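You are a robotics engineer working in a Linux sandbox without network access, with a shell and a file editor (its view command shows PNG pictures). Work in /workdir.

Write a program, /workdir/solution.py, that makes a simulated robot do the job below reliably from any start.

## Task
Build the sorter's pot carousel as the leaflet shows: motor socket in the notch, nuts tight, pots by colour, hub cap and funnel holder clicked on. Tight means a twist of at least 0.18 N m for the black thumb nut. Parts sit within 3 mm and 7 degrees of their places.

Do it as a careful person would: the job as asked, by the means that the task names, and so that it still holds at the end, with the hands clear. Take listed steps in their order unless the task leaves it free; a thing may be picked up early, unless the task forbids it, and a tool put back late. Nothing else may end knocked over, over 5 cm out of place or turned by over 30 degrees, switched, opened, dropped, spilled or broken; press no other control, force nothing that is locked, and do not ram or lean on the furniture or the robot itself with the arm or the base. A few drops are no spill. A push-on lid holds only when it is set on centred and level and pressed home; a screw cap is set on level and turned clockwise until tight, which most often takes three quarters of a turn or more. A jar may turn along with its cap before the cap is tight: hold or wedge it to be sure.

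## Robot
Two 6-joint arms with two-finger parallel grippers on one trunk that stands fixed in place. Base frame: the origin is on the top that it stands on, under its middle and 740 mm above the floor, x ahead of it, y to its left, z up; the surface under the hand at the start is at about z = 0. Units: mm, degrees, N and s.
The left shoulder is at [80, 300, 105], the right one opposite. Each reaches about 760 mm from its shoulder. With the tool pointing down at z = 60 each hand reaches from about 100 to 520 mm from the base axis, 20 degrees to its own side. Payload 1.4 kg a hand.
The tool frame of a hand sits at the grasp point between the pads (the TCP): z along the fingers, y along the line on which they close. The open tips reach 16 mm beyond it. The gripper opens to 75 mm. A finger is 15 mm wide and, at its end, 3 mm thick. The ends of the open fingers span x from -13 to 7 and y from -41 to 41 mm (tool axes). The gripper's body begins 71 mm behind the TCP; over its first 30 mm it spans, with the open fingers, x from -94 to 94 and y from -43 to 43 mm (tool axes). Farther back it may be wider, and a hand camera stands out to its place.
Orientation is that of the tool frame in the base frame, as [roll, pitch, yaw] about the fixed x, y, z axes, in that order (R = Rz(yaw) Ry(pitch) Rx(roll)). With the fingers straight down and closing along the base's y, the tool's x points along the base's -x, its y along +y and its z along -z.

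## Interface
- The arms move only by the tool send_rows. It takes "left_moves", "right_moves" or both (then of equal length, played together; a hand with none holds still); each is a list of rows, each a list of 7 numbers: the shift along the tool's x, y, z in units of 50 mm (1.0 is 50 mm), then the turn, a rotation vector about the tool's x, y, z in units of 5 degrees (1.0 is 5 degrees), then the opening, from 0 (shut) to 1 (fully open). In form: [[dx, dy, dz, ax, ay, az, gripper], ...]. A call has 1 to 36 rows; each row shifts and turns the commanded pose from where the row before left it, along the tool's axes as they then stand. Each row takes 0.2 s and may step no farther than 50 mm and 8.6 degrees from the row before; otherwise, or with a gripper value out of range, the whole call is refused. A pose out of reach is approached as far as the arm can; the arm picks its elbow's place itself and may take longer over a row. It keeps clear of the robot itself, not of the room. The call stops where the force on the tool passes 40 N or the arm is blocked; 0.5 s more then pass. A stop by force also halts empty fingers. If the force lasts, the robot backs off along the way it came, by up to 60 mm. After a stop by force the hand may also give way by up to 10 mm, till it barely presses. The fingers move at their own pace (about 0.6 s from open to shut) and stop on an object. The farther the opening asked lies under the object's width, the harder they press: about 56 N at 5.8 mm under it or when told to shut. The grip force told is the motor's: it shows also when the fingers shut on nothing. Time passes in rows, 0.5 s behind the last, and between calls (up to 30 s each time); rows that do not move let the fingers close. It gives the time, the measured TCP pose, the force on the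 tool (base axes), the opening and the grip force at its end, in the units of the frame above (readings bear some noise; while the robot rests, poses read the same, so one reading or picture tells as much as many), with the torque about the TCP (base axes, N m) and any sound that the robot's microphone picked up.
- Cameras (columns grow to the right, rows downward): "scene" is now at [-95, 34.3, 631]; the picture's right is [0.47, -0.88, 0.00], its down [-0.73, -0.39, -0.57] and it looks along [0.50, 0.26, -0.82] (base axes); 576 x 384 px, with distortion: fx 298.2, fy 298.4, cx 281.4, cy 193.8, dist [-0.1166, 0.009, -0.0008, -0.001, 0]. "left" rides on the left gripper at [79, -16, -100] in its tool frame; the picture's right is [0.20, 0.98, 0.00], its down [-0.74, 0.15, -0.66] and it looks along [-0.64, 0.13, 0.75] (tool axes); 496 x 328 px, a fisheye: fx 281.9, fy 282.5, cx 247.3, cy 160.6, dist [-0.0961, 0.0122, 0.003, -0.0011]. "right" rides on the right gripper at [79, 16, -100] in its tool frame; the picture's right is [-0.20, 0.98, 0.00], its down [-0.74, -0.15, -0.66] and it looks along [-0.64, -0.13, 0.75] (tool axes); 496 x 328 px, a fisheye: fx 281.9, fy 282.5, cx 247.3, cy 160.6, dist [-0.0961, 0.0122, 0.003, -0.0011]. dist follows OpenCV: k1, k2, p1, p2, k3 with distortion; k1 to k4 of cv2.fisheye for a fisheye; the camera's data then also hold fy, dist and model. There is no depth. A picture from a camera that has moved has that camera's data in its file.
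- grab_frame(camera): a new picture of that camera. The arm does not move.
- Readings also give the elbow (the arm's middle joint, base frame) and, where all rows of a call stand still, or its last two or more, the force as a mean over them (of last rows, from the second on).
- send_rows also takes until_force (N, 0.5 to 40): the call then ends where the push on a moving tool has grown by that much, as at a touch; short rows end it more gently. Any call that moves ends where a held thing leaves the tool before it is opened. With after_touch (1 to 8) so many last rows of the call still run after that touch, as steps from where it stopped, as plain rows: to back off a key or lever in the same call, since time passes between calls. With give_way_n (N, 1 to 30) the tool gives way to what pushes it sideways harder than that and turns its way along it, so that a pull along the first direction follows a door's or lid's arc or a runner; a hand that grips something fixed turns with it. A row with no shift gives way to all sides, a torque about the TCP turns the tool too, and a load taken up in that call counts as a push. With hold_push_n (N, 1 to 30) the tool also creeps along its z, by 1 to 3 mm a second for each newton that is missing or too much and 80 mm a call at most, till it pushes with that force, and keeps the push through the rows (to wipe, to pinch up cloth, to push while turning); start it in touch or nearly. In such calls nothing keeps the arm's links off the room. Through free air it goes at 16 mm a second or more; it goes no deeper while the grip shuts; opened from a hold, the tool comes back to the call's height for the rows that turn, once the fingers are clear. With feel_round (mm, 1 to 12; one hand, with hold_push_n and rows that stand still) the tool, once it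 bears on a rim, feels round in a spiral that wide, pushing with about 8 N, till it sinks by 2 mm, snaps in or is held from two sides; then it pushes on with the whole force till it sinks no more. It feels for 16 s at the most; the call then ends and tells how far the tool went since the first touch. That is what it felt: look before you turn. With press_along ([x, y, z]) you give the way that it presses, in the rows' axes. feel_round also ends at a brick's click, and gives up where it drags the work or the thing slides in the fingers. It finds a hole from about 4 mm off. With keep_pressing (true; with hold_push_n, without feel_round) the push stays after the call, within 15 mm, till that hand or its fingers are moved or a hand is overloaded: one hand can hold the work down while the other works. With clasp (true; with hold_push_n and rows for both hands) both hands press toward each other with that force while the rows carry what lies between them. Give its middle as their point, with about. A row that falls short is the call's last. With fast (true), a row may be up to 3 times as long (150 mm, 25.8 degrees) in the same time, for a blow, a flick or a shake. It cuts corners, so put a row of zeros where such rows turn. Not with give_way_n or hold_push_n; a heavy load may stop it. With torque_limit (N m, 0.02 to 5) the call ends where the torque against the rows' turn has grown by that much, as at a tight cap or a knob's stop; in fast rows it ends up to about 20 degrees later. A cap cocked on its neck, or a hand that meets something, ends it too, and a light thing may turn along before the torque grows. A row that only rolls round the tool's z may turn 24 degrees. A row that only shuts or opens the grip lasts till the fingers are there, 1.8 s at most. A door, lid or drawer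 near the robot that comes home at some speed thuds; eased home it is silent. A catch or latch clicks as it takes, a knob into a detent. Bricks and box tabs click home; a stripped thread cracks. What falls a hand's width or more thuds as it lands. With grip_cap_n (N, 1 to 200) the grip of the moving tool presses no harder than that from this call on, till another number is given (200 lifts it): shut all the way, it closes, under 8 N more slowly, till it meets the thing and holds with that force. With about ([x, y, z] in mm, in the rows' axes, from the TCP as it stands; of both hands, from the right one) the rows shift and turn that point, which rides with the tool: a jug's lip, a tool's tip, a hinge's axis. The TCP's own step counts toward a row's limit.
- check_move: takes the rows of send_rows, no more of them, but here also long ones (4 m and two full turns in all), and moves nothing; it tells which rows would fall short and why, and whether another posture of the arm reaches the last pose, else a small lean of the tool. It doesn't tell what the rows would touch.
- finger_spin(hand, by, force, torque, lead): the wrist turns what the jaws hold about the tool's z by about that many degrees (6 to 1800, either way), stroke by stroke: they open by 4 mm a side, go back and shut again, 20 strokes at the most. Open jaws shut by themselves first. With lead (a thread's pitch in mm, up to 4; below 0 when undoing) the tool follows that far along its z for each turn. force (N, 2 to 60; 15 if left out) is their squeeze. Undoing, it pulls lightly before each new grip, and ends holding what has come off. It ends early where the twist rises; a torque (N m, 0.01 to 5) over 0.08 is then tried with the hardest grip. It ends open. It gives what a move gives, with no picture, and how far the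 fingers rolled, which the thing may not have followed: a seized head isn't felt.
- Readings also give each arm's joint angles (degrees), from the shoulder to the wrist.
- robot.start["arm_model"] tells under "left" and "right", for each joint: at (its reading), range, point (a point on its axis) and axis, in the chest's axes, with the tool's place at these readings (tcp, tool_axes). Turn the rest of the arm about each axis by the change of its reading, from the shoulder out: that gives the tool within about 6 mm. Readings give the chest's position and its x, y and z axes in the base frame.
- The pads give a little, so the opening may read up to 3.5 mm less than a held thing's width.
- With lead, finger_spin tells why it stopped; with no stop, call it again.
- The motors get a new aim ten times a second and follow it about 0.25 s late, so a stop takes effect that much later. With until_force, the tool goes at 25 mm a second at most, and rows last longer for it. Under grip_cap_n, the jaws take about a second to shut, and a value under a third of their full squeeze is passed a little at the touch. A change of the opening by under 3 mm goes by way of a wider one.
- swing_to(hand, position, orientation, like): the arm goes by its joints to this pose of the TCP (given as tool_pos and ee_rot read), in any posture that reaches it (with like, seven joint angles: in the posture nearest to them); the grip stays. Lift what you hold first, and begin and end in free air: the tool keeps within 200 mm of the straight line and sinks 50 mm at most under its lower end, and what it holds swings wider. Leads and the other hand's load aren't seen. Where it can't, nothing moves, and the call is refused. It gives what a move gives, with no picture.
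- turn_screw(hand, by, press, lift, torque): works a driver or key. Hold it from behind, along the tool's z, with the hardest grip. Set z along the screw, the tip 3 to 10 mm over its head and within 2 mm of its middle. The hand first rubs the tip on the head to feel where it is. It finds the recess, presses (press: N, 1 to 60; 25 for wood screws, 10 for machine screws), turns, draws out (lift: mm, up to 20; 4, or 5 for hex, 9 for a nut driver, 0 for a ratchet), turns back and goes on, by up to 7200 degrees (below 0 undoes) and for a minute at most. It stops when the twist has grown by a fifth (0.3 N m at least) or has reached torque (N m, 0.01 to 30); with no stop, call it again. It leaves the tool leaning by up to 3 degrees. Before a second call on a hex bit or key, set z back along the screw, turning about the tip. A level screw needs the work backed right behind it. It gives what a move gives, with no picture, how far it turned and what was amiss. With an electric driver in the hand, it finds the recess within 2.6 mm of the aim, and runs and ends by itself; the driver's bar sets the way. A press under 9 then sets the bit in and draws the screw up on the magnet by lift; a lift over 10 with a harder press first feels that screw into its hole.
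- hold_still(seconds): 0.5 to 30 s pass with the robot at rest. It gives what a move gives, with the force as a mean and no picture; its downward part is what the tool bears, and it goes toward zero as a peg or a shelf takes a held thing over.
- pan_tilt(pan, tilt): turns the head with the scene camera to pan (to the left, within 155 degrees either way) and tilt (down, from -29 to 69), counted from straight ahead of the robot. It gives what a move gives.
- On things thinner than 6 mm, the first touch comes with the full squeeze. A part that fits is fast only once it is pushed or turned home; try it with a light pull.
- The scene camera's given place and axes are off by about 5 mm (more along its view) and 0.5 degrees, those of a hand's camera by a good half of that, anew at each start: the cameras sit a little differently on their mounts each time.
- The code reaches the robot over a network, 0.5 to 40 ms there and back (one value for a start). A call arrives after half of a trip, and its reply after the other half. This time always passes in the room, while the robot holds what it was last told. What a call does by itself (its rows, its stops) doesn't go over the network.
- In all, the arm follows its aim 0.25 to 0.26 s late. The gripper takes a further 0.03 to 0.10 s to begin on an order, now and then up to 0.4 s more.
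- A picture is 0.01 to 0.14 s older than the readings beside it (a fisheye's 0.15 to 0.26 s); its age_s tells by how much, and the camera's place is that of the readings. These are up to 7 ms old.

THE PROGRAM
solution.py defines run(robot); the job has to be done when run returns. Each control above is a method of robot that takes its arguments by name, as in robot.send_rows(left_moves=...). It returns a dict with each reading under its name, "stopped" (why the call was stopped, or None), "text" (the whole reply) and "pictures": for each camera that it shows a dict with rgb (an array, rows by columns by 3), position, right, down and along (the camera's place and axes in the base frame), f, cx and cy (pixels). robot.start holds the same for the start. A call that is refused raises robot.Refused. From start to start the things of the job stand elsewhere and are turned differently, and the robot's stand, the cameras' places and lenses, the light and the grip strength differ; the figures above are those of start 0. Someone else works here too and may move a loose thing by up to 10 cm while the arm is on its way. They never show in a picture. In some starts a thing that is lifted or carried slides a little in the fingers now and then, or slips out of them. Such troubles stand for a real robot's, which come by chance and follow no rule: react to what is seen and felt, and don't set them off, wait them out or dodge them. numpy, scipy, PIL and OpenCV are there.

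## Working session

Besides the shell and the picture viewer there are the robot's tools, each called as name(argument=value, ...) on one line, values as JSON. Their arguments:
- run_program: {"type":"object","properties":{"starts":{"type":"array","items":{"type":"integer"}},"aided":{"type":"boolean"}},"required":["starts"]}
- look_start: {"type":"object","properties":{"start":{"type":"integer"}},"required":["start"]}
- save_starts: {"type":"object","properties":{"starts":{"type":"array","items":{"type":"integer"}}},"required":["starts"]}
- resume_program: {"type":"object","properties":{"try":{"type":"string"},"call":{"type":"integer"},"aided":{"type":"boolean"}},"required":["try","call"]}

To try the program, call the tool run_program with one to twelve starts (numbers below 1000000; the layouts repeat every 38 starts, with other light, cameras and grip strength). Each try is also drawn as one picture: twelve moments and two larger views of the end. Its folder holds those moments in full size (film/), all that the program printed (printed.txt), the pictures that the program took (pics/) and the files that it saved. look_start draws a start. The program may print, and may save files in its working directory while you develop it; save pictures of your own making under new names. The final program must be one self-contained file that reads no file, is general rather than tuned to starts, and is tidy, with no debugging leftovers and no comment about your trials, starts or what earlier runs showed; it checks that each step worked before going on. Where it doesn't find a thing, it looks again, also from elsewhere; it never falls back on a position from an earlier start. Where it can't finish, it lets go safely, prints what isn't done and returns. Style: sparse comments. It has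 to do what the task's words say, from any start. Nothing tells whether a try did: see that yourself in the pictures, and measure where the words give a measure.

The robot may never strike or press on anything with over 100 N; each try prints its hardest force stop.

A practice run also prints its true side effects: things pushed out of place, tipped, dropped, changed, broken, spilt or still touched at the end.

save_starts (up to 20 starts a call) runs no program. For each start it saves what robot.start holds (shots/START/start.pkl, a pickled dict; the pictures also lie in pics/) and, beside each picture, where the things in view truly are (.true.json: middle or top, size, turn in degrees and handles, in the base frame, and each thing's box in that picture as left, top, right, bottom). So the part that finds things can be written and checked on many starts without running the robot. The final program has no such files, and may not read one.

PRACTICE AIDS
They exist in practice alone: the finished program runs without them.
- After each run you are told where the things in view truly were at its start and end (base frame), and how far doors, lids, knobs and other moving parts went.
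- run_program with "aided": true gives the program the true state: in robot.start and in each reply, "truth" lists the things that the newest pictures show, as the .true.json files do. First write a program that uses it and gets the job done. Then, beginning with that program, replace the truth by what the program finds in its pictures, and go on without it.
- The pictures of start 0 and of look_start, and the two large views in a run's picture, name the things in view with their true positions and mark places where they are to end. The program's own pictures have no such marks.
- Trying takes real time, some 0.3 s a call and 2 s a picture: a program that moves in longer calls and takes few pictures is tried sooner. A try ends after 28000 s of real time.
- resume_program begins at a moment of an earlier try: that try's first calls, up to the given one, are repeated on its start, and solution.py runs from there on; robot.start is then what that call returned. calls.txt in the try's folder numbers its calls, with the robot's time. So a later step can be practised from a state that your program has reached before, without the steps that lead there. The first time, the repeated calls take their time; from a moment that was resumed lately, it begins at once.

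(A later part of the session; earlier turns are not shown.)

```bash
cd /workdir && cat prog/10_geom.py prog/20_shapes.py
```

```text
"""Builds the pot carousel: finds the parts by their shapes, then sets each one in place under the hand's camera."""
import cv2
import numpy as np
from scipy.spatial.transform import Rotation

# ---------------------------------------------------------------- geometry and kinematics (mm, degrees)

SIDE = {'left': 1.0, 'right': -1.0}
LOW = np.array([-148., -88, 2, -88, 2, -118])
HIGH = np.array([173., 118, 175, 88, 178, 118])
norm = np.linalg.norm


def shift(x=0.0, y=0.0, z=0.0):
    p = np.stack(np.broadcast_arrays(x, y, z), -1)
    T = np.tile(np.eye(4), p.shape[:-1] + (1, 1))
    T[..., :3, 3] = p
    return T


def spin(axis, angle):
    a, i, j = np.radians(angle), (axis + 1) % 3, (axis + 2) % 3
    T = np.tile(np.eye(4), np.shape(a) + (1, 1))
    T[..., i, i] = T[..., j, j] = np.cos(a)
    T[..., j, i], T[..., i, j] = np.sin(a), -np.sin(a)
    return T


def rx(angle):
    return spin(0, angle)


def ry(angle):
    return spin(1, angle)


def rz(angle):
    return spin(2, angle)


def frame(R, p=(0, 0, 0)):
    T = np.eye(4)
    T[:3, :3], T[:3, 3] = R, p
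    return T


def inv(T):
    return np.linalg.inv(T)


def apply(T, P):
    return P @ np.swapaxes(T[..., :3, :3], -1, -2) + (T[..., None, :3, 3] if T.ndim > 2 else T[:3, 3])


def unit(v):
    return v / (norm(v, axis=-1, keepdims=True) + 1e-12)


def wrap(a, period=360.0):
    return (a + period / 2) % period - period / 2


def ramp(v, lo, hi):
    return np.clip((v - lo) / (hi - lo), 0, 1)


def twist(v):
    """The pose of a shift and a rotation vector."""
    return frame(Rotation.from_rotvec(v[3:], degrees=True).as_matrix(), v[:3])


def untwist(T):
    return np.r_[T[:3, 3], Rotation.from_matrix(T[:3, :3]).as_rotvec(degrees=True)]


def adjoint(T):
    A = np.kron(np.eye(2), T[:3, :3])
    A[:3, 3:] = np.radians(np.cross(T[:3, 3], T[:3, :3].T).T)
    return A


def heading(T):
    return np.degrees(np.arctan2(T[..., 1, 0] - T[..., 0, 1], T[..., 0, 0] + T[..., 1, 1]))


def tilt(T):
    return np.degrees(np.arccos(np.clip(T[..., 2, 2], -1, 1)))


LINKS = [shift(60, 0, 64.1), shift(20, 0, 41), shift(0, 0, 264), shift(-60, 0, 245), shift(0, 0, 74.1), shift()]
TCP = shift(44, 0, 166.3)
AXES = [2, 1, 1, 1, 0, 2]


def chain(hand, q):
    """Frames of the six links and of the tool."""
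    s = SIDE[hand]
    angles = (q - (0, 0, 0, 0, 90, 0)) * (-s, 1, 1, 1, -s, -s)
    frames = [shift(0, 300 * s, 0)]
    for j in range(6):
        frames.append(frames[-1] @ LINKS[j] @ spin(AXES[j], angles[..., j]))
    return frames[1:] + [frames[-1] @ TCP]


def fk(hand, q):
    return chain(hand, q)[-1]


def joint_axes(hand, q):
    """Points on the joints' axes, and their directions."""
    s, frames = SIDE[hand], chain(hand, q)[:6]
    directions = np.array([T[:3, k] for T, k in zip(frames, AXES)]) * np.c_[[-s, 1, 1, 1, -s, -s]]
    return np.array([T[:3, 3] for T in frames]), directions


def jacobian(hand, q, point):
    """Shift of a point that rides with the tool, and the tool's turn, for a degree of each joint."""
    at, direction = joint_axes(hand, q)
    return np.c_[np.radians(np.cross(direction, point - at)), direction].T


def ik(hand, T):
    """Joint angles for tool poses; NaN where the arm is too short."""
    s = SIDE[hand]
    w = (T @ inv(TCP))[..., :3, 3] - (60, 300 * s, 105.1)
    azimuth = np.degrees(np.arctan2(w[..., 1], w[..., 0]))
    M = rz(-azimuth) @ T
    pitch = np.arctan2(M[..., 0, 2], M[..., 2, 2])
    u, v = np.hypot(w[..., 0], w[..., 1]) - 20 - 74.1 * np.sin(pitch), w[..., 2] - 74.1 * np.cos(pitch)
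    fore = np.hypot(60, 245)
    c = (u * u + v * v - 264 ** 2 - fore ** 2) / (2 * 264 * fore)
    bend = np.arccos(np.where(np.abs(c) < 0.985, c, np.nan))
    q2 = np.degrees(np.arctan2(u, v) - np.arctan2(fore * np.sin(bend), 264 + fore * c))
    q3 = np.degrees(bend + np.arctan2(60, 245))
    return np.stack([-s * azimuth, q2, q3, wrap(np.degrees(pitch) - q2 - q3),
                     90 + s * np.degrees(np.arcsin(np.clip(M[..., 1, 2], -1, 1))),
                     -s * np.degrees(np.arctan2(M[..., 1, 0], M[..., 1, 1]))], -1)


def slack(q):
    """Degrees left to the nearest joint limit."""
    return np.nan_to_num(np.minimum(q - LOW, HIGH - q).min(-1), nan=-90.0)


def gravity(hand, q, load):
    """The weight's torque on each joint in N m, with a load in kg at the TCP."""
    frames, (at, direction) = chain(hand, q), joint_axes(hand, q)
    masses = [(1, 1.47, (0, 0, 132)), (2, 0.98, (-54, 0, 121)), (3, 0.47, (0, 0, 55)), (4, 0.4, (0, 0, 0)),
              (5, 0.73, (12, 0, 70)), (6, load, (0, 0, 0))]
    torque = np.zeros(6)
    for link, mass, centre in masses:
        lever = apply(frames[link], np.array(centre)) - at
        torque[:link + 1] += (direction * np.cross(lever, (0, 0, -9.81e-3 * mass))).sum(1)[:link + 1]
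    return torque


def camera_mount(hand):
    s = SIDE[hand]
    along = unit(np.array([-0.6438, 0.1297 * s, 0.7541]))
    down = unit(np.cross(along, (0.1996 * s, 0.9799, 0.0019 * s)))
    return frame(np.c_[np.cross(down, along), down, along], (78.7, -15.6 * s, -100.1))


# ---------------------------------------------------------------- shapes: skins to see, solids to keep clear of

PAINTS = ['none', 'teal', 'orange', 'red', 'yellow', 'green', 'blue', 'brass', 'black', 'hand', 'plain']


def ring(r, z, x=0.0, y=0.0, n=32):
    a, r = np.arange(n) * 2 * np.pi / n, r * (1 + 3.3 / n ** 2)
    return np.c_[x + r * np.cos(a), y + r * np.sin(a), np.full(n, float(z))]


def square(hx, hy, z, x=0.0, y=0.0, n=4):
    a = (np.arange(n) + (0.5 if n == 4 else 0)) * 2 * np.pi / n
    m = np.maximum(np.abs(np.cos(a)), np.abs(np.sin(a)))
    return np.c_[x + hx * np.cos(a) / m, y + hy * np.sin(a) / m, np.full(n, float(z))]


def rounded(hx, hy, r, z, n=3):
    a = np.radians(np.linspace(0, 90, n))
    corner = np.c_[hx - r + r * np.cos(a), hy - r + r * np.sin(a), np.full(n, float(z))]
    return np.vstack([corner, corner[::-1] * (-1, 1, 1), corner * (-1, -1, 1), corner[::-1] * (1, -1, 1)])


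def skin(loops, paint):
    """Quads between loops that run from the bottom's middle, up the outside, to the top's middle."""
    L = np.array(loops, float)
    M = np.roll(L, -1, 1)
    quads = np.stack([L[:-1], M[:-1], M[1:], L[1:]], 2)
    paint = [paint] * len(quads) if isinstance(paint, str) else paint
    return quads, np.repeat([[PAINTS.index(p)] for p in paint], L.shape[1], 1)


def lathe(profile, paint, x=0.0, y=0.0, n=32):
    return skin([ring(r, z, x, y, n) for r, z in profile], paint)


def tube(inner, outer, z0, z1, paint, x=0.0, y=0.0, n=32):
    return lathe([(inner, z0), (outer, z0), (outer, z1), (inner, z1), (inner, z0)], paint, x, y, n)


def rod(r, z0, z1, paint, x=0.0, y=0.0, n=24):
    return lathe([(0, z0), (r, z0), (r, z1), (0, z1)], paint, x, y, n)


def block(x0, x1, y0, y1, z0, z1, paint):
    x, y, hx, hy = (x0 + x1) / 2, (y0 + y1) / 2, (x1 - x0) / 2, (y1 - y0) / 2
    return skin([square(k * hx, k * hy, z, x, y) for k, z in ((0, z0), (1, z0), (1, z1), (0, z1))], paint)


def box(x0, x1, y0, y1, z0, z1, corner=0.0):
    return [(x0 + x1) / 2, (y0 + y1) / 2, (z0 + z1) / 2, (x1 - x0) / 2, (y1 - y0) / 2, (z1 - z0) / 2, corner]


def drum(r, z0, z1, x=0.0, y=0.0):
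    return box(x - r, x + r, y - r, y + r, z0, z1, r)


class Shape:
    def __init__(self, skins):
        faces, paints, ends, sides, n = [], [], [], [], 0
        for quads, paint in skins:
            k = n + np.arange(paint.size).reshape(paint.shape)
            n += paint.size
            faces.append(quads.reshape(-1, 4, 3))
            paints.append(paint.ravel())
            ends += [quads[:, :, :2].reshape(-1, 2, 3), quads[:, :, 1:3].reshape(-1, 2, 3)]
            sides += [np.c_[k.ravel(), np.roll(k, 1, 0).ravel()], np.c_[k.ravel(), np.roll(k, -1, 1).ravel()]]
        self.faces, self.paint = np.vstack(faces), np.concatenate(paints)
        self.ends, self.sides = np.vstack(ends), np.vstack(sides)
        self.normal = unit(np.cross(self.faces[:, 2] - self.faces[:, 0], self.faces[:, 3] - self.faces[:, 1]))
        self.level = (self.faces.mean(1) * self.normal).sum(1)
        a, b = self.sides.T
        self.sharp = ((self.normal[a] * self.normal[b]).sum(1) < 0.8) | (self.paint[a] != self.paint[b])
        self.points = np.unique(self.faces.reshape(-1, 3).round(2), axis=0)
        self.middle = (self.points.min(0) + self.points.max(0)) / 2
        self.radius = norm(self.points - self.middle, axis=1).max()

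    def facing(self, eye):
        return self.normal @ eye > self.level

    def cast(self, eye, rays):
        """Distance and face of the first hit along unit rays from the eye."""
        dist, face = np.full(len(rays), np.inf), np.zeros(len(rays), int)
        c = self.middle - eye
        near = np.flatnonzero(c @ c - np.maximum(rays @ c, 0) ** 2 < self.radius ** 2 if norm(c) > self.radius
                              else np.ones(len(rays)))
        if len(near):
            front = np.flatnonzero(self.facing(eye))
            V, d = self.faces[front] - eye, rays[near].astype(np.float32)
            W = np.cross(V, np.roll(V, -1, 1)).astype(np.float32)
            i, j = np.nonzero((d @ W[:, 0].T <= 0) & (d @ W[:, 1].T <= 0) & (d @ W[:, 2].T <= 0) & (d @ W[:, 3].T <= 0))
            N = self.normal[front[j]]
            t = (self.level[front[j]] - N @ eye) / np.minimum((rays[near[i]] * N).sum(1), -1e-9)
            order = np.argsort(-t)
            dist[near[i[order]]], face[near[i[order]]] = t[order], front[j[order]]
        return dist, face


def finger_shape(side):
    rows = [(-72, 3, -85, 3, 27, 27), (-38.1, 6.75, -54.5, 2.75, 18, 16), (-11.15, 6.65, -29.7, 0.98, 6.95, 6),
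            (3.67, 6.73, -16.2, 0.11, 4.3, 3), (15.9, 5.95, -4.74, 0.09, 2.79, 1.5)]
    L = np.array([[(f, i, z), (f, o, z), (b, ob, z), (b, i, z)] for z, f, b, i, o, ob in rows])
    L = np.array([[L[0].mean(0)] * 4, *L, [L[-1].mean(0)] * 4]) * (1, side, 1)
    return Shape([skin(L[:, ::side], 'hand')])


FINGERS = {side: finger_shape(side) for side in (-1, 1)}
PALM = Shape([block(-90, 4, -66, 66, -105, -61, 'hand')])


class Grip:
    """The fingers close on a point of the part, depth mm from their tips, across the part's y turned by an azimuth."""

    def __init__(self, point, width, depth, azimuths=range(0, 360, 15), leans=range(-24, 43, 6)):
        self.point, self.width, self.depth = np.array(point, float), width, depth
        self.round, self.azimuths, self.leans = len(azimuths) > 4, list(azimuths), list(leans)

    def pose(self, azimuth, lean):
        return shift(*self.point) @ rz(azimuth) @ ry(180.0 - lean) @ shift(-0.5, 0, self.depth - 16)


class Kind:
    """What a part looks like and how it is held; turns is the number of yaws that look alike, 0 if round."""

    def __init__(self, skins, solids, paint=None, grips=(), turns=1, mass=0.02, rough=False):
        self.shape, self.solids, self.paint = Shape(skins), np.array(solids, float), paint
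        self.grips, self.turns, self.mass, self.rough = grips, turns, mass, rough


def base_kind():
    skins = [block(-85, 135, -70, 70, 5, 20.8, 'plain'), block(-32, 32, -63, -49, 20.8, 21, 'plain'),
             block(-25.4, 25.4, 22, 25.4, 20.8, 34.2, 'teal'), block(95.6, 128.4, -19.5, 19.5, 20.8, 25, 'teal'),
             block(103.1, 120.9, -8.9, 8.9, 25, 171, 'plain'), block(106.1, 117.9, -5.9, 5.9, 171, 186.3, 'plain')]
    solids = [box(-85, 135, -70, 70, 0, 21), box(-26, 26, -26, 26, 21, 35), box(95, 129, -20, 20, 21, 25),
              box(103, 121, -9, 9, 21, 171), box(106, 118, -6, 6, 171, 187)]
    for s in (-1, 1):
        skins += [block(*sorted((22 * s, 25.4 * s)), -25.4, 22, 20.8, 34.2, 'teal'),
                  block(*sorted((10.2 * s, 22 * s)), -25.4, -22, 20.8, 34.2, 'teal'),
                  lathe([(0, 20.8), (6, 20.8), (6, 61), (2.8, 61), (2.8, 73.4), (0, 73.4)], 'plain', 50 * s, n=16)]
        solids += [drum(6, 21, 61, 50 * s), drum(3, 61, 74, 50 * s)]
    return Kind(skins, solids, 'teal')


def motor_kind():
    body = [rounded(21, 21, 3.2, z, 2) * (k, k, 1) for k, z in ((0, 0), (1, 0), (1, 9.1), (1, 30.6), (1, 40), (0, 40))]
    skins = [skin(body, ['plain', 'plain', 'black', 'plain', 'plain']), rod(10.25, 40.1, 65.9, 'brass'),
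             block(-6.9, 6.9, -6.9, 6.9, 65.9, 85.9, 'brass'), rod(3.5, 85.9, 97, 'plain', n=16),
             block(-7.8, 7.8, -27.9, -21, 0, 8.7, 'plain'), block(-14.2, 14.2, -21.2, -21, 11.9, 27.9, 'plain')]
    solids = [box(-21, 21, -21, 21, 0, 40), box(-8, 8, -28, -21, 0, 9), drum(10, 40, 86), drum(3.5, 86, 97)]
    return Kind(skins, solids, 'brass', [Grip((0, 0, 56), 20.5, 9)], mass=0.3)


def plate_kind():
    skins = [skin([ring(r, 0, x, n=24), square(half, 20.9, 0, x, n=24), square(half, 20.9, 6, x, n=24),
                   ring(r, 6, x, n=24), ring(r, 0, x, n=24)], 'teal')
             for x, half, r in ((0, 38, 11.9), (-50, 12, 3.7), (50, 12, 3.7))]
    return Kind(skins, [box(-62, 62, -21, 21, 0, 6)], 'teal', [Grip((0, 0, 3), 42, 5.5, (0, 180))], 2, 0.035)


def turntable_kind():
    hole = [square(7.1, 7.1, z, n=64) for z in (0, 22)]
    outside = [ring(r, z, n=64) for r, z in ((88.1, 0), (88.1, 4), (17, 4), (17, 22))]
    seats = [(59, 0), (0, 59), (-59, 0), (0, -59)]
    skins = [skin([hole[0], *outside, hole[1], hole[0]], 'plain')] + [tube(21.6, 24.3, 4, 11.2, 'plain', *p) for p in seats]
    solids = [drum(88, 0, 4), drum(17, 4, 22)] + [drum(24.5, 4, 11, *p) for p in seats]
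    return Kind(skins, solids, None, [Grip((0, 0, 15), 34, 7)], 4, 0.12)


def holder_kind():
    socket = skin([square(k, k, z) for k, z in ((6.2, 0), (11, 0), (11, 20), (6.2, 20), (6.2, 0))], 'teal')
    skins = [tube(21.8, 26.8, 0, 6.4, 'teal', -53), block(-29, -11, -8, 8, 0, 6.4, 'teal'), socket]
    solids = [drum(27, 0, 6.5, -53), box(-29, -11, -8, 8, 0, 6.5), box(-11, 11, -11, 11, 0, 20)]
    return Kind(skins, solids, 'teal', [Grip((0, 0, 11.5), 22, 7, (0, 180)), Grip((0, 0, 14.5), 22, 5, (90, 270))])


def funnel_kind():
    profile = [(6, 0), (8, 0), (8, 6), (21, 26), (21, 32), (24, 32), (24, 46), (22, 46), (19, 26), (6, 6), (6, 0)]
    solids = [drum(9, 0, 8), drum(16, 8, 18), drum(21, 18, 32), drum(24, 32, 46)]
    grip = Grip((0, 0, 39), 48, 7, leans=[*range(-180, -24, 12), *range(-24, 48, 6), *range(48, 180, 12)])
    return Kind([lathe(profile, 'orange')], solids, 'orange', [grip], 0)


def pot_kind(colour):
    return Kind([lathe([(0, 0), (19.7, 0), (21.8, 36.4), (0, 36.4)], colour)], [drum(20.5, 0, 12), drum(22, 12, 36)],
                colour, [Grip((0, 0, 29), 43, 9)], 0)


def nut_kind():
    profile = [(3.6, 0), (9.3, 0), (9.3, 4), (12.6, 4), (12.6, 14), (3.6, 14), (3.6, 0)]
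    return Kind([lathe(profile, 'black', n=24)], [drum(9.5, 0, 4), drum(13, 4, 14)], 'black',
                [Grip((0, 0, 9.5), 25.5, 4.5)], 0)


def tray_kind(turns, skins=(), solids=()):
    loops = [rounded(140 - k, 145 - k, 12 - k, z) for k, z in ((0, 0), (0, 10), (2.5, 10), (2.5, 4))]
    walls = [box(-140, 140, *sorted((141 * s, 145 * s)), 0, 10) for s in (-1, 1)]
    walls += [box(*sorted((136 * s, 140 * s)), -145, 145, 0, 10) for s in (-1, 1)]
    return Kind([skin([loops[0] * (0, 0, 1), *loops, loops[-1] * (0, 0, 1)], 'plain'), *skins],
                [box(-140, 140, -145, 145, 0, 4), *walls, *solids], turns=turns, rough=True)


COLOURS = {'blue': 270, 'green': 180, 'yellow': 90, 'red': 0}
KINDS = {
    'base': base_kind(), 'motor': motor_kind(), 'plate': plate_kind(), 'turntable': turntable_kind(),
    'holder': holder_kind(), 'funnel': funnel_kind(), 'first nut': nut_kind(), 'second nut': nut_kind(),
    'cap': Kind([rod(11.7, 0, 16, 'orange')], [drum(12, 0, 16)], 'orange', [Grip((0, 0, 10), 24, 6)], 0),
    **{f'{colour} pot': pot_kind(colour) for colour in COLOURS},
    'grey tray': tray_kind(2),
    'white tray': tray_kind(1, [tube(21, 24, 4, 40, 'plain', 88, -88)],
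                            [drum(25, 4, 40, 88, -88), box(-38, 22, -4, 4, 4, 12), box(-38, 22, 66, 74, 4, 12)]),
    'basket': Kind([skin([rounded(170 * k, 130 * k, 25 * k, z) for k, z in ((0, 0), (0.93, 0), (1, 80), (0, 80))], 'plain')],
                   [box(-170, 170, -130, 130, 0, 80, 20), box(-140, 140, -100, 100, 80, 125, 40)], turns=2, rough=True),
    'leaflet': Kind([block(0, 2, -210, 210, 0, 297, 'plain')], [box(0, 40, -210, 210, 0, 297)], rough=True),
}
```

```bash
cd /workdir && cat prog/30_view.py prog/40_world.py
```

```text
# ---------------------------------------------------------------- pictures

HUES = {'teal': (178, 22, 0.3), 'orange': (20, 11, 0.62), 'red': (356, 14, 0.55), 'yellow': (47, 11, 0.62),
        'green': (125, 30, 0.4), 'blue': (222, 18, 0.58), 'brass': (44, 12, 0.62)}


def sample(image, uv):
    flat = uv.reshape(-1, 1, 2) if uv.ndim == 2 else uv.reshape(-1, uv.shape[-2], 2)
    if flat.size == 0:
        return np.zeros(uv.shape[:-1] + image.shape[2:])
    out = cv2.remap(image, flat.astype(np.float32), None, cv2.INTER_LINEAR, borderMode=cv2.BORDER_REPLICATE)
    return out.reshape(uv.shape[:-1] + image.shape[2:])


def cast(scene, rays):
    """Distance, paint, normal and number of the first shape that each ray meets; all in the camera's axes."""
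    dist, normal = np.full(len(rays), 1e4), np.zeros((len(rays), 3))
    paint, which = np.zeros(len(rays), int), np.full(len(rays), -1)
    for k, (shape, T) in enumerate(scene):
        d, face = shape.cast(-T[:3, 3] @ T[:3, :3], rays @ T[:3, :3])
        hit = np.flatnonzero(d < dist)
        dist[hit], paint[hit], which[hit] = d[hit], shape.paint[face[hit]], k
        normal[hit] = shape.normal[face[hit]] @ T[:3, :3].T
    return dist, paint, normal, which


class View:
    def __init__(self, camera, data):
        self.camera, self.rgb = camera, np.ascontiguousarray(data['rgb'])
        self.h, self.w = self.rgb.shape[:2]
        self.f = np.array([data['f'], data.get('fy', data['f'])], float)
        self.c = np.array([data['cx'], data['cy']], float)
        self.dist, self.fisheye = np.array(data.get('dist', np.zeros(5)), float), data.get('model') == 'fisheye'
        u, _, vt = np.linalg.svd(np.array([data['right'], data['down'], data['along']], float).T)
        self.told = frame(u @ vt, data['position'])
        rgb = cv2.GaussianBlur(self.rgb.astype(np.float32), (0, 0), 0.6)
        self.img = rgb / max(np.percentile(rgb.max(2), 80), 20).astype(np.float32)
        y = self.img @ np.float32([0.3, 0.5, 0.2])
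        self.tone = np.dstack([y, (self.img[..., 0] - y) * 0.9, (self.img[..., 2] - y) * 0.9])
        self.hsv = cv2.cvtColor(self.img + np.float32(0.02), cv2.COLOR_RGB2HSV)
        self.open = np.ones((self.h, self.w), np.float32)
        if self.fisheye:
            self.open[norm(np.dstack(np.mgrid[:self.h, :self.w][::-1]) - self.c, axis=2) > 262] = 0
        self.keys = {}

    def pixels(self, P):
        """Pixels of points in the camera's axes."""
        x, y, z, k = P[..., 0], P[..., 1], P[..., 2], self.dist
        if self.fisheye:
            r = np.hypot(x, y) + 1e-9
            t = np.arctan2(r, z)
            s = np.minimum(t, 1.45) ** 2
            g = t * (1 + s * (k[0] + s * (k[1] + s * (k[2] + s * k[3])))) / r
            return np.stack([x * g, y * g], -1) * self.f + self.c
        x, y = x / np.maximum(z, 1.0), y / np.maximum(z, 1.0)
        s = np.minimum(x * x + y * y, 3.0)
        g = 1 + s * (k[0] + s * (k[1] + s * k[4]))
        return np.stack([x * g + 2 * k[2] * x * y + k[3] * (s + 2 * x * x),
                         y * g + 2 * k[3] * x * y + k[2] * (s + 2 * y * y)], -1) * self.f + self.c

    def rays(self, uv):
        target = (np.asarray(uv, float) - self.c) / self.f
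        v = target.copy()
        for _ in range(8):
            r = norm(v, axis=-1, keepdims=True) + 1e-9
            d = np.concatenate([v / r * np.sin(r), np.cos(r)] if self.fisheye else [v, np.ones_like(r)], -1)
            v = v + 1.15 * (target - (self.pixels(d) - self.c) / self.f)
        return unit(d)

    def shows(self, uv, rim=3):
        inside = np.all((uv > rim) & (uv < (self.w - 1 - rim, self.h - 1 - rim)), -1)
        return inside & (sample(self.open, np.clip(uv, -9, 999)) > 0.9)

    def key(self, paint):
        """How much each pixel looks like the paint, 0 to 1; None for a paint with no colour of its own."""
        if paint not in self.keys:
            h, s, v = np.moveaxis(self.hsv, 2, 0)
            key = None
            if paint in HUES:
                hue, width, least = HUES[paint]
                key = ramp(np.abs(wrap(h - hue)), 1.3 * width, 0.7 * width) * ramp(s, least - 0.1, least + 0.06)
            elif paint == 'black':
                key = ramp(v, 0.55, 0.35) * ramp(s * v, 0.2, 0.12)
            elif paint == 'hand':
                key = ramp(v, 0.75, 0.3)
            self.keys[paint] = None if key is None else key.astype(np.float32)
        return self.keys[paint]

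    def outline(self, shape, T, others=(), most=300):
        """Points on the edges of a shape that should show here: place, direction, and the paints to either side."""
        eye = inv(T)[:3, 3]
        front = shape.facing(eye)[shape.sides]
        e = np.flatnonzero((front[:, 0] != front[:, 1]) | (shape.sharp & front[:, 0]))
        A, B = shape.ends[e, 0], shape.ends[e, 1]
        mid = (A + B) / 2 - eye
        run = np.r_[0, np.cumsum(norm(np.cross(B - A, mid), axis=1) / (mid * mid).sum(1) * self.f[0])]
        at = np.arange(0.7, run[-1], np.clip(run[-1] / most / 3, 1.5, 12))
        k = np.searchsorted(run, at) - 1
        P, along = A[k] + (B - A)[k] * ((at - run[k]) / np.diff(run)[k])[:, None], unit(B - A)[k]
        C = apply(T, P)
        ok = self.shows(self.pixels(C)) & (C[:, 2] > 10)
        P, C, along = P[ok], C[ok], along[ok]
        ray = unit(C)
        across = unit(np.cross(ray, along @ T[:3, :3].T)) / self.f[0]
        dist, paint, normal, _ = cast([(shape, T), *others], np.vstack([ray + across * s for s in (-0.03, 0.03, -1.2, 1.2)]))
        dist, paint, normal = dist.reshape(4, -1) - norm(C, axis=1), paint.reshape(4, -1), normal.reshape(4, -1, 3)
        ok = (np.abs(dist[:2].min(0)) < 1.2) & (dist[2:].min(0) > -12) & ((paint[0] != paint[1]) | (paint[2] == paint[3]))
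        for a, b in ((0, 1), (2, 3)):
            ok &= (paint[a] != paint[b]) | ((normal[a] * normal[b]).sum(1) < 0.8)
        ok = np.flatnonzero(ok)
        ok = ok[::max(1, round(len(ok) / most))]
        return P[ok], along[ok], paint[2:].T[ok]

    def traces(self, T, P, along):
        """Pixels of edge points, the edges' normals, and the slopes along these with a twist of the shape."""
        C = apply(T, P)
        uv = self.pixels(C)
        D = np.stack([(self.pixels(C + 0.01 * T[:3, k]) - uv) / 0.01 for k in range(3)], 2)
        n = unit(np.einsum('nij,nj->ni', D, along))[:, ::-1] * (-1, 1)
        g = np.einsum('ni,nij->nj', n, D)
        return uv, n, np.c_[g, np.radians(np.cross(P, g))]

    def contrasts(self, paints):
        """For each coloured paint on just one side of edge points: its key, those points, and that side."""
        for p in np.unique(paints):
            side = (paints[:, 0] == p).astype(float) - (paints[:, 1] == p)
            if self.key(PAINTS[p]) is not None and side.any():
                yield self.key(PAINTS[p]), side != 0, side[side != 0]

    def match(self, uv, n, paints, sigma):
        """Offsets along the normals to the likeliest edges, their strengths, and which of them have a colour."""
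        reach = int(2.5 * sigma) + 2
        s = np.arange(-2 * reach - 6, 2 * reach + 7) / 2
        line, beside = uv[:, None] + s[:, None] * n[:, None], n[:, None, ::-1] * (-1, 1)
        tone = sum(sample(self.tone, line + beside * k) for k in (-1.0, 0.0, 1.0)) / 3
        power = norm(tone[:, 8:-4] - tone[:, 4:-8], axis=2)
        gate, keyed = np.zeros(power.shape), np.zeros(len(n), bool)
        for key, m, side in self.contrasts(paints):
            k = sample(key, line[m])
            change = (k[:, 1:-11] + k[:, 3:-9] - k[:, 9:-3] - k[:, 11:-1]) / 2 * side[:, None]
            gate[m], keyed = np.maximum(gate[m], ramp(change, 0.05, 0.4)), keyed | m
        gate[~keyed] = 1
        peak = (power[:, 1:-1] >= power[:, :-2]) & (power[:, 1:-1] > power[:, 2:]) & self.shows(line[:, 7:-7], 1)
        value = (power / (power + 0.1) * gate * ramp(power, 0.015, 0.04))[:, 1:-1] * peak
        i, k = np.arange(len(n)), np.argmax(value * np.exp(-0.5 * (s[7:-7] / (sigma + 1)) ** 2), 1)
        a, b, c = power[i, k], power[i, k + 1], power[i, k + 2]
        return s[k + 7] + 0.25 * np.clip((c - a) / (2 * b - a - c + 1e-6), -1, 1), value[i, k], keyed

    def best_shifts(self, uv, n, paints, spread, count):
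        """Shifts in the picture, within a covariance, that lay the edge points on the most contrast."""
        reach = min(3 * np.sqrt(np.diag(spread).max()) + 2, 90)
        step = max(1.0, reach / 18)
        grid = np.dstack(np.meshgrid(*[np.arange(-reach, reach + 0.1, step)] * 2))
        few = slice(None, None, max(1, len(uv) // 130))
        spots, n, paints = grid.reshape(-1, 1, 2) + uv[few], n[few], paints[few]
        gap = n * max(1.5, step)

        def change(image, m):
            image = cv2.GaussianBlur(image, (0, 0), 0.6 * step)
            return sample(image, spots[:, m] - gap[m]) - sample(image, spots[:, m] + gap[m])

        power = norm(change(self.tone, slice(None)), axis=2)
        value = 0.3 * power / (power + 0.15)
        for key, m, side in self.contrasts(paints):
            value[:, m] += change(key, m) * side
        value = (value * self.shows(spots)).mean(1).reshape(grid.shape[:2])
        value = (value - np.median(value)) * np.exp(-0.06 * ((grid @ inv(spread + np.eye(2))) * grid).sum(2))
        peaks = value >= cv2.dilate(value, np.ones((5, 5)))
        return grid[peaks][np.argsort(-value[peaks])[:count]]

    def refine(self, shape, T, prior, others=(), only=None):
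        """Fits a shape's pose to the edges, from a guess with a covariance; None if too little of it shows."""
        def edges(y):
            P, along, paints = self.outline(shape, T @ twist(y), others)
            m = slice(None) if only is None else only(P, paints)
            return P[m], along[m], paints[m]

        first = edges(np.zeros(6))
        if len(first[0]) < 12:
            return None
        uv, n, J = self.traces(T, *first[:2])
        sigma, starts, centre = np.sqrt(((J @ prior) * J).sum(1).mean()), [np.zeros(6)], first[0].mean(0)
        if sigma > 2.5:
            at = self.pixels(apply(T, centre))
            D = np.array([self.pixels(apply(T @ twist(0.01 * e), centre)) - at for e in np.eye(6)]).T / 0.01
            gain = prior @ D.T @ inv(D @ prior @ D.T + 0.1 * np.eye(2))
            starts = [gain @ s for s in self.best_shifts(uv, n, first[2], D @ prior @ D.T, 2)]
            sigma = np.sqrt(((J @ (prior - gain @ D @ prior)) * J).sum(1).mean() + (sigma / 6) ** 2)
        fits = [Fit(self, T, y, prior, edges, np.clip(sigma, 1.2, 7)) for y in starts]
        return max(fits, key=lambda fit: fit.score - 0.004 * fit.surprise)


class Fit:
    """A pose T in the camera's axes, the information that the picture gives on it, and how well the edges agree."""

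    def __init__(self, view, T, y, prior, edges, sigma):
        self.T, self.score, self.surprise, self.count = T, 0.0, 0.0, 0
        for k, s in enumerate(np.r_[np.geomspace(sigma, 1.0, 3 + int(sigma)), 0.8, 0.8]):
            if k % 3 == 0:
                P, along, paints = edges(y)
                if len(P) < 12:
                    return
            uv, n, J = view.traces(T @ twist(y), P, along)
            d, strength, keyed = view.match(uv, n, paints, s)
            w = strength * np.where(keyed, 1, 0.5) / (1 + (d / (0.7 * s)) ** 2) / (0.9 * s) ** 2
            J = np.c_[J, (paints[:, 1] == 0).astype(float) - (paints[:, 0] == 0)]
            H, b = J.T @ (J * w[:, None]), J.T @ (d * w)
            swell = H[:6, 6] / (H[6, 6] + 0.3 ** -2)
            H, b = H[:6, :6] - np.outer(swell, H[6, :6]), b[:6] - swell * b[6]
            step = np.linalg.solve(np.eye(6) + prior @ H, prior @ b - y)
            y = y + step
        hit = ramp(np.abs(d), 1.8, 0.8) * ramp(strength, 0.08, 0.3)
        self.T, self.H, self.b, self.count = T @ twist(y), H, b - H @ step, len(P)
        self.score = np.average(hit, weights=np.where(keyed, 1, 0.3))
        self.surprise = y @ np.linalg.solve(prior + 1e-6 * np.eye(6), y)


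# ---------------------------------------------------------------- the estimate of arms, cameras and parts

PLAY = np.array([0.15, 0.13, 0.13, 0.17, 0.17, 0.22])
OFFSETS = np.array([0.6, 0.7, 0.7, 2.5, 2.0, 2.8])
FLEX = np.array([0, 0.04, 0.03, 0.55, 0.45, 0])


class Node:
    """A pose T from a parent (a node, a hand or None for the room), and six numbers of the state that correct it."""

    def __init__(self, index, name=None, kind=None):
        self.at, self.name, self.kind = slice(index, index + 6), name, kind
        self.parent = self.T = None
        self.done = False


class World:
    """One Kalman filter: per arm the joints' offsets, flex and play; then the cameras' and the parts' poses."""

    def __init__(self):
        self.arm = {'left': 0, 'right': 18}
        self.cameras = {name: Node(36 + 6 * k) for k, name in enumerate([*SIDE, 'scene'])}
        self.feet = {'left': Node(54), 'right': Node(60)}
        self.parts = {name: Node(66 + 6 * k, name, kind) for k, (name, kind) in enumerate(KINDS.items())}
        self.x = np.zeros(66 + 6 * len(KINDS))
        self.P = np.zeros((len(self.x),) * 2)
        self.q, self.opening = {}, {}
        for hand, k in self.arm.items():
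            self.x[k + 6:k + 12] = FLEX
            self.P[k:k + 18, k:k + 18] = np.diag(np.r_[OFFSETS, 0.4 * FLEX, PLAY] ** 2)
            self.put(self.feet[hand], shift(60, 300 * SIDE[hand], 0), (10, 8, 5, 0.4, 0.4, 0.01))
            self.x[self.feet[hand].at] = 0, 0, 0, 0, -0.95, 0
            self.put(self.cameras[hand], camera_mount(hand), (1.7, 1.7, 3.3, 0.2, 0.2, 0.2), hand)
        self.put(self.cameras['scene'], np.eye(4), (3.5, 3.5, 7, 0.4, 0.4, 0.4))

    def known(self):
        return [part for part in self.parts.values() if part.T is not None]

    def held(self, hand):
        return next((part for part in self.known() if part.parent == hand), None)

    def put(self, node, T, sigma, parent=None):
        node.T, node.parent = T, parent
        self.x[node.at] = self.P[node.at] = self.P[:, node.at] = 0
        self.loosen(node, sigma)

    def loosen(self, node, sigma):
        """Adds doubt about a node's pose, along and about its parent's axes."""
        R = np.kron(np.eye(2), node.T[:3, :3])
        self.P[node.at, node.at] += R.T @ np.diag(np.square(sigma)) @ R

    def read(self, hand, q, opening):
        moved = np.abs(q - self.q.get(hand, q))
        fresh = np.minimum(0.5 * np.minimum(np.maximum(moved - 0.08, 0) / 0.6, 1) + moved.max() / 40, 1)
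        play = slice(self.arm[hand] + 12, self.arm[hand] + 18)
        keep = np.sqrt(1 - fresh)
        self.x[play] *= keep
        self.P[play] *= keep[:, None]
        self.P[:, play] *= keep
        self.P[play, play] += np.diag(fresh * PLAY ** 2)
        self.q[hand], self.opening[hand] = q, opening

    def errors(self, hand, q):
        """The matrix that gives true minus read joint angles from the state."""
        part, E = self.held(hand), np.zeros((6, len(self.x)))
        torque = gravity(hand, q, part.kind.mass if part else 0.0)
        E[:, self.arm[hand]:self.arm[hand] + 18] = np.c_[np.eye(6), np.diag(torque), np.eye(6)]
        return E

    def true_joints(self, hand, q=None):
        q = self.q[hand] if q is None else q
        return q + self.errors(hand, q) @ self.x

    def readings_for(self, hand, q):
        return q - self.errors(hand, q) @ self.x

    def root(self, hand):
        return self.pose(self.feet[hand]) @ inv(self.feet[hand].T)

    def link(self, node):
        """A node's pose in the room, and its twist for a change of the state."""
        if node is None:
            return np.eye(4), np.zeros((6, len(self.x)))
        if isinstance(node, str):
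            E, root = self.errors(node, self.q[node]), self.root(node)
            q = self.q[node] + E @ self.x
            return root @ fk(node, q), self.link(self.feet[node])[1] + adjoint(root) @ jacobian(node, q, 0) @ E
        T, B = self.link(node.parent)
        T = T @ node.T @ twist(self.x[node.at])
        B[:, node.at] += adjoint(T)
        return T, B

    def pose(self, node):
        if isinstance(node, str):
            return self.root(node) @ fk(node, self.true_joints(node))
        return np.eye(4) if node is None else self.pose(node.parent) @ node.T @ twist(self.x[node.at])

    def between(self, a, b):
        """The pose of b from a, and its twist in b's axes for a change of the state."""
        (A, Ba), (B, Bb) = self.link(a), self.link(b)
        return inv(A) @ B, adjoint(inv(B)) @ (Bb - Ba)

    def attach(self, node, parent):
        T, B = self.between(parent, node)
        self.P[node.at] = B @ self.P
        self.P[:, node.at] = self.P @ B.T
        node.T, node.parent, self.x[node.at] = T, parent, 0

    def update(self, a, b, T, H, push=np.zeros(6)):
        """Takes in that b lies at T from a, with the information H."""
        before = self.x.copy()
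        for _ in range(3):
            now, B = self.between(a, b)
            PB = self.P @ B.T
            gain = PB @ inv(np.eye(6) + H @ B @ PB)
            self.x = before + gain @ (H @ (untwist(inv(now) @ T) + B @ (self.x - before)) + push)
        self.P -= gain @ H @ PB.T
        self.P = (self.P + self.P.T) / 2

    def tie(self, a, b, T, sigma):
        """Takes in that b lies at T from a, with these doubts along and about a's axes."""
        R = np.kron(np.eye(2), T[:3, :3])
        self.update(a, b, T, R.T @ np.diag(1 / np.square(sigma)) @ R)

    def camera(self, view):
        node = self.cameras[view.camera]
        if view.camera == 'scene':
            node.T = view.told
        return node

    def scene(self, view, without=()):
        """The shapes that may hide things in a view, in its camera's axes."""
        back = inv(self.pose(self.camera(view)))
        shapes = [(part.kind.shape, back @ self.pose(part)) for part in self.known()
                  if part not in without and part.name != 'leaflet' and 'tray' not in part.name]
        if view.camera in SIDE:
            tool, half = back @ self.pose(view.camera), self.opening[view.camera] / 2
            shapes += [(PALM, tool)] + [(FINGERS[s], tool @ shift(0, s * half, 0)) for s in FINGERS]
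        return shapes

    def take_in(self, view, node, fit, doubt):
        soften = inv(np.eye(6) + fit.H @ np.diag(np.square(doubt)))
        self.update(self.camera(view), node, fit.T, soften @ fit.H, soften @ fit.b)

    def see(self, view, part, stray=(0, 0, 0, 0, 0, 0), least=0.6):
        """Corrects the estimate by a part's edges, if they show within the stray of where they should."""
        T, B = self.between(self.camera(view), part)
        R = np.kron(np.eye(2), part.T[:3, :3])
        doubt = np.array([2, 2, 2, 1, 1, 1] if part.kind.rough else [0.15, 0.15, 0.15, 0.15, 0.15, 0.15])
        prior = B @ self.P @ B.T + R.T @ np.diag(np.square(stray)) @ R + np.diag(doubt ** 2)
        fit = view.refine(part.kind.shape, T, prior, self.scene(view, [part]))
        if fit is None or fit.score < least or fit.surprise > 30:
            return None
        self.loosen(part, stray)
        self.take_in(view, part, fit, doubt)
        return fit

    def see_fingers(self, view):
        """Finds the camera's true place on the hand from the outline of the open fingers."""
        hand, half = view.camera, self.opening[view.camera] / 2
        pair = Shape([(FINGERS[s].faces.reshape(-1, 4, 4, 3) + (0, s * half, 0), FINGERS[s].paint.reshape(-1, 4))
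                      for s in FINGERS])
        T, B = self.between(self.cameras[hand], hand)
        doubt = np.array([0.25, 0.15, 0.25, 0.2, 0.2, 0.2])
        fit = view.refine(pair, T, B @ self.P @ B.T + np.diag(doubt ** 2),
                          only=lambda P, paints: (paints.min(1) == 0) & (P[:, 2] > -34))
        if fit is None or fit.score < 0.7:
            return False
        self.take_in(view, hand, fit, doubt)
        return True
```

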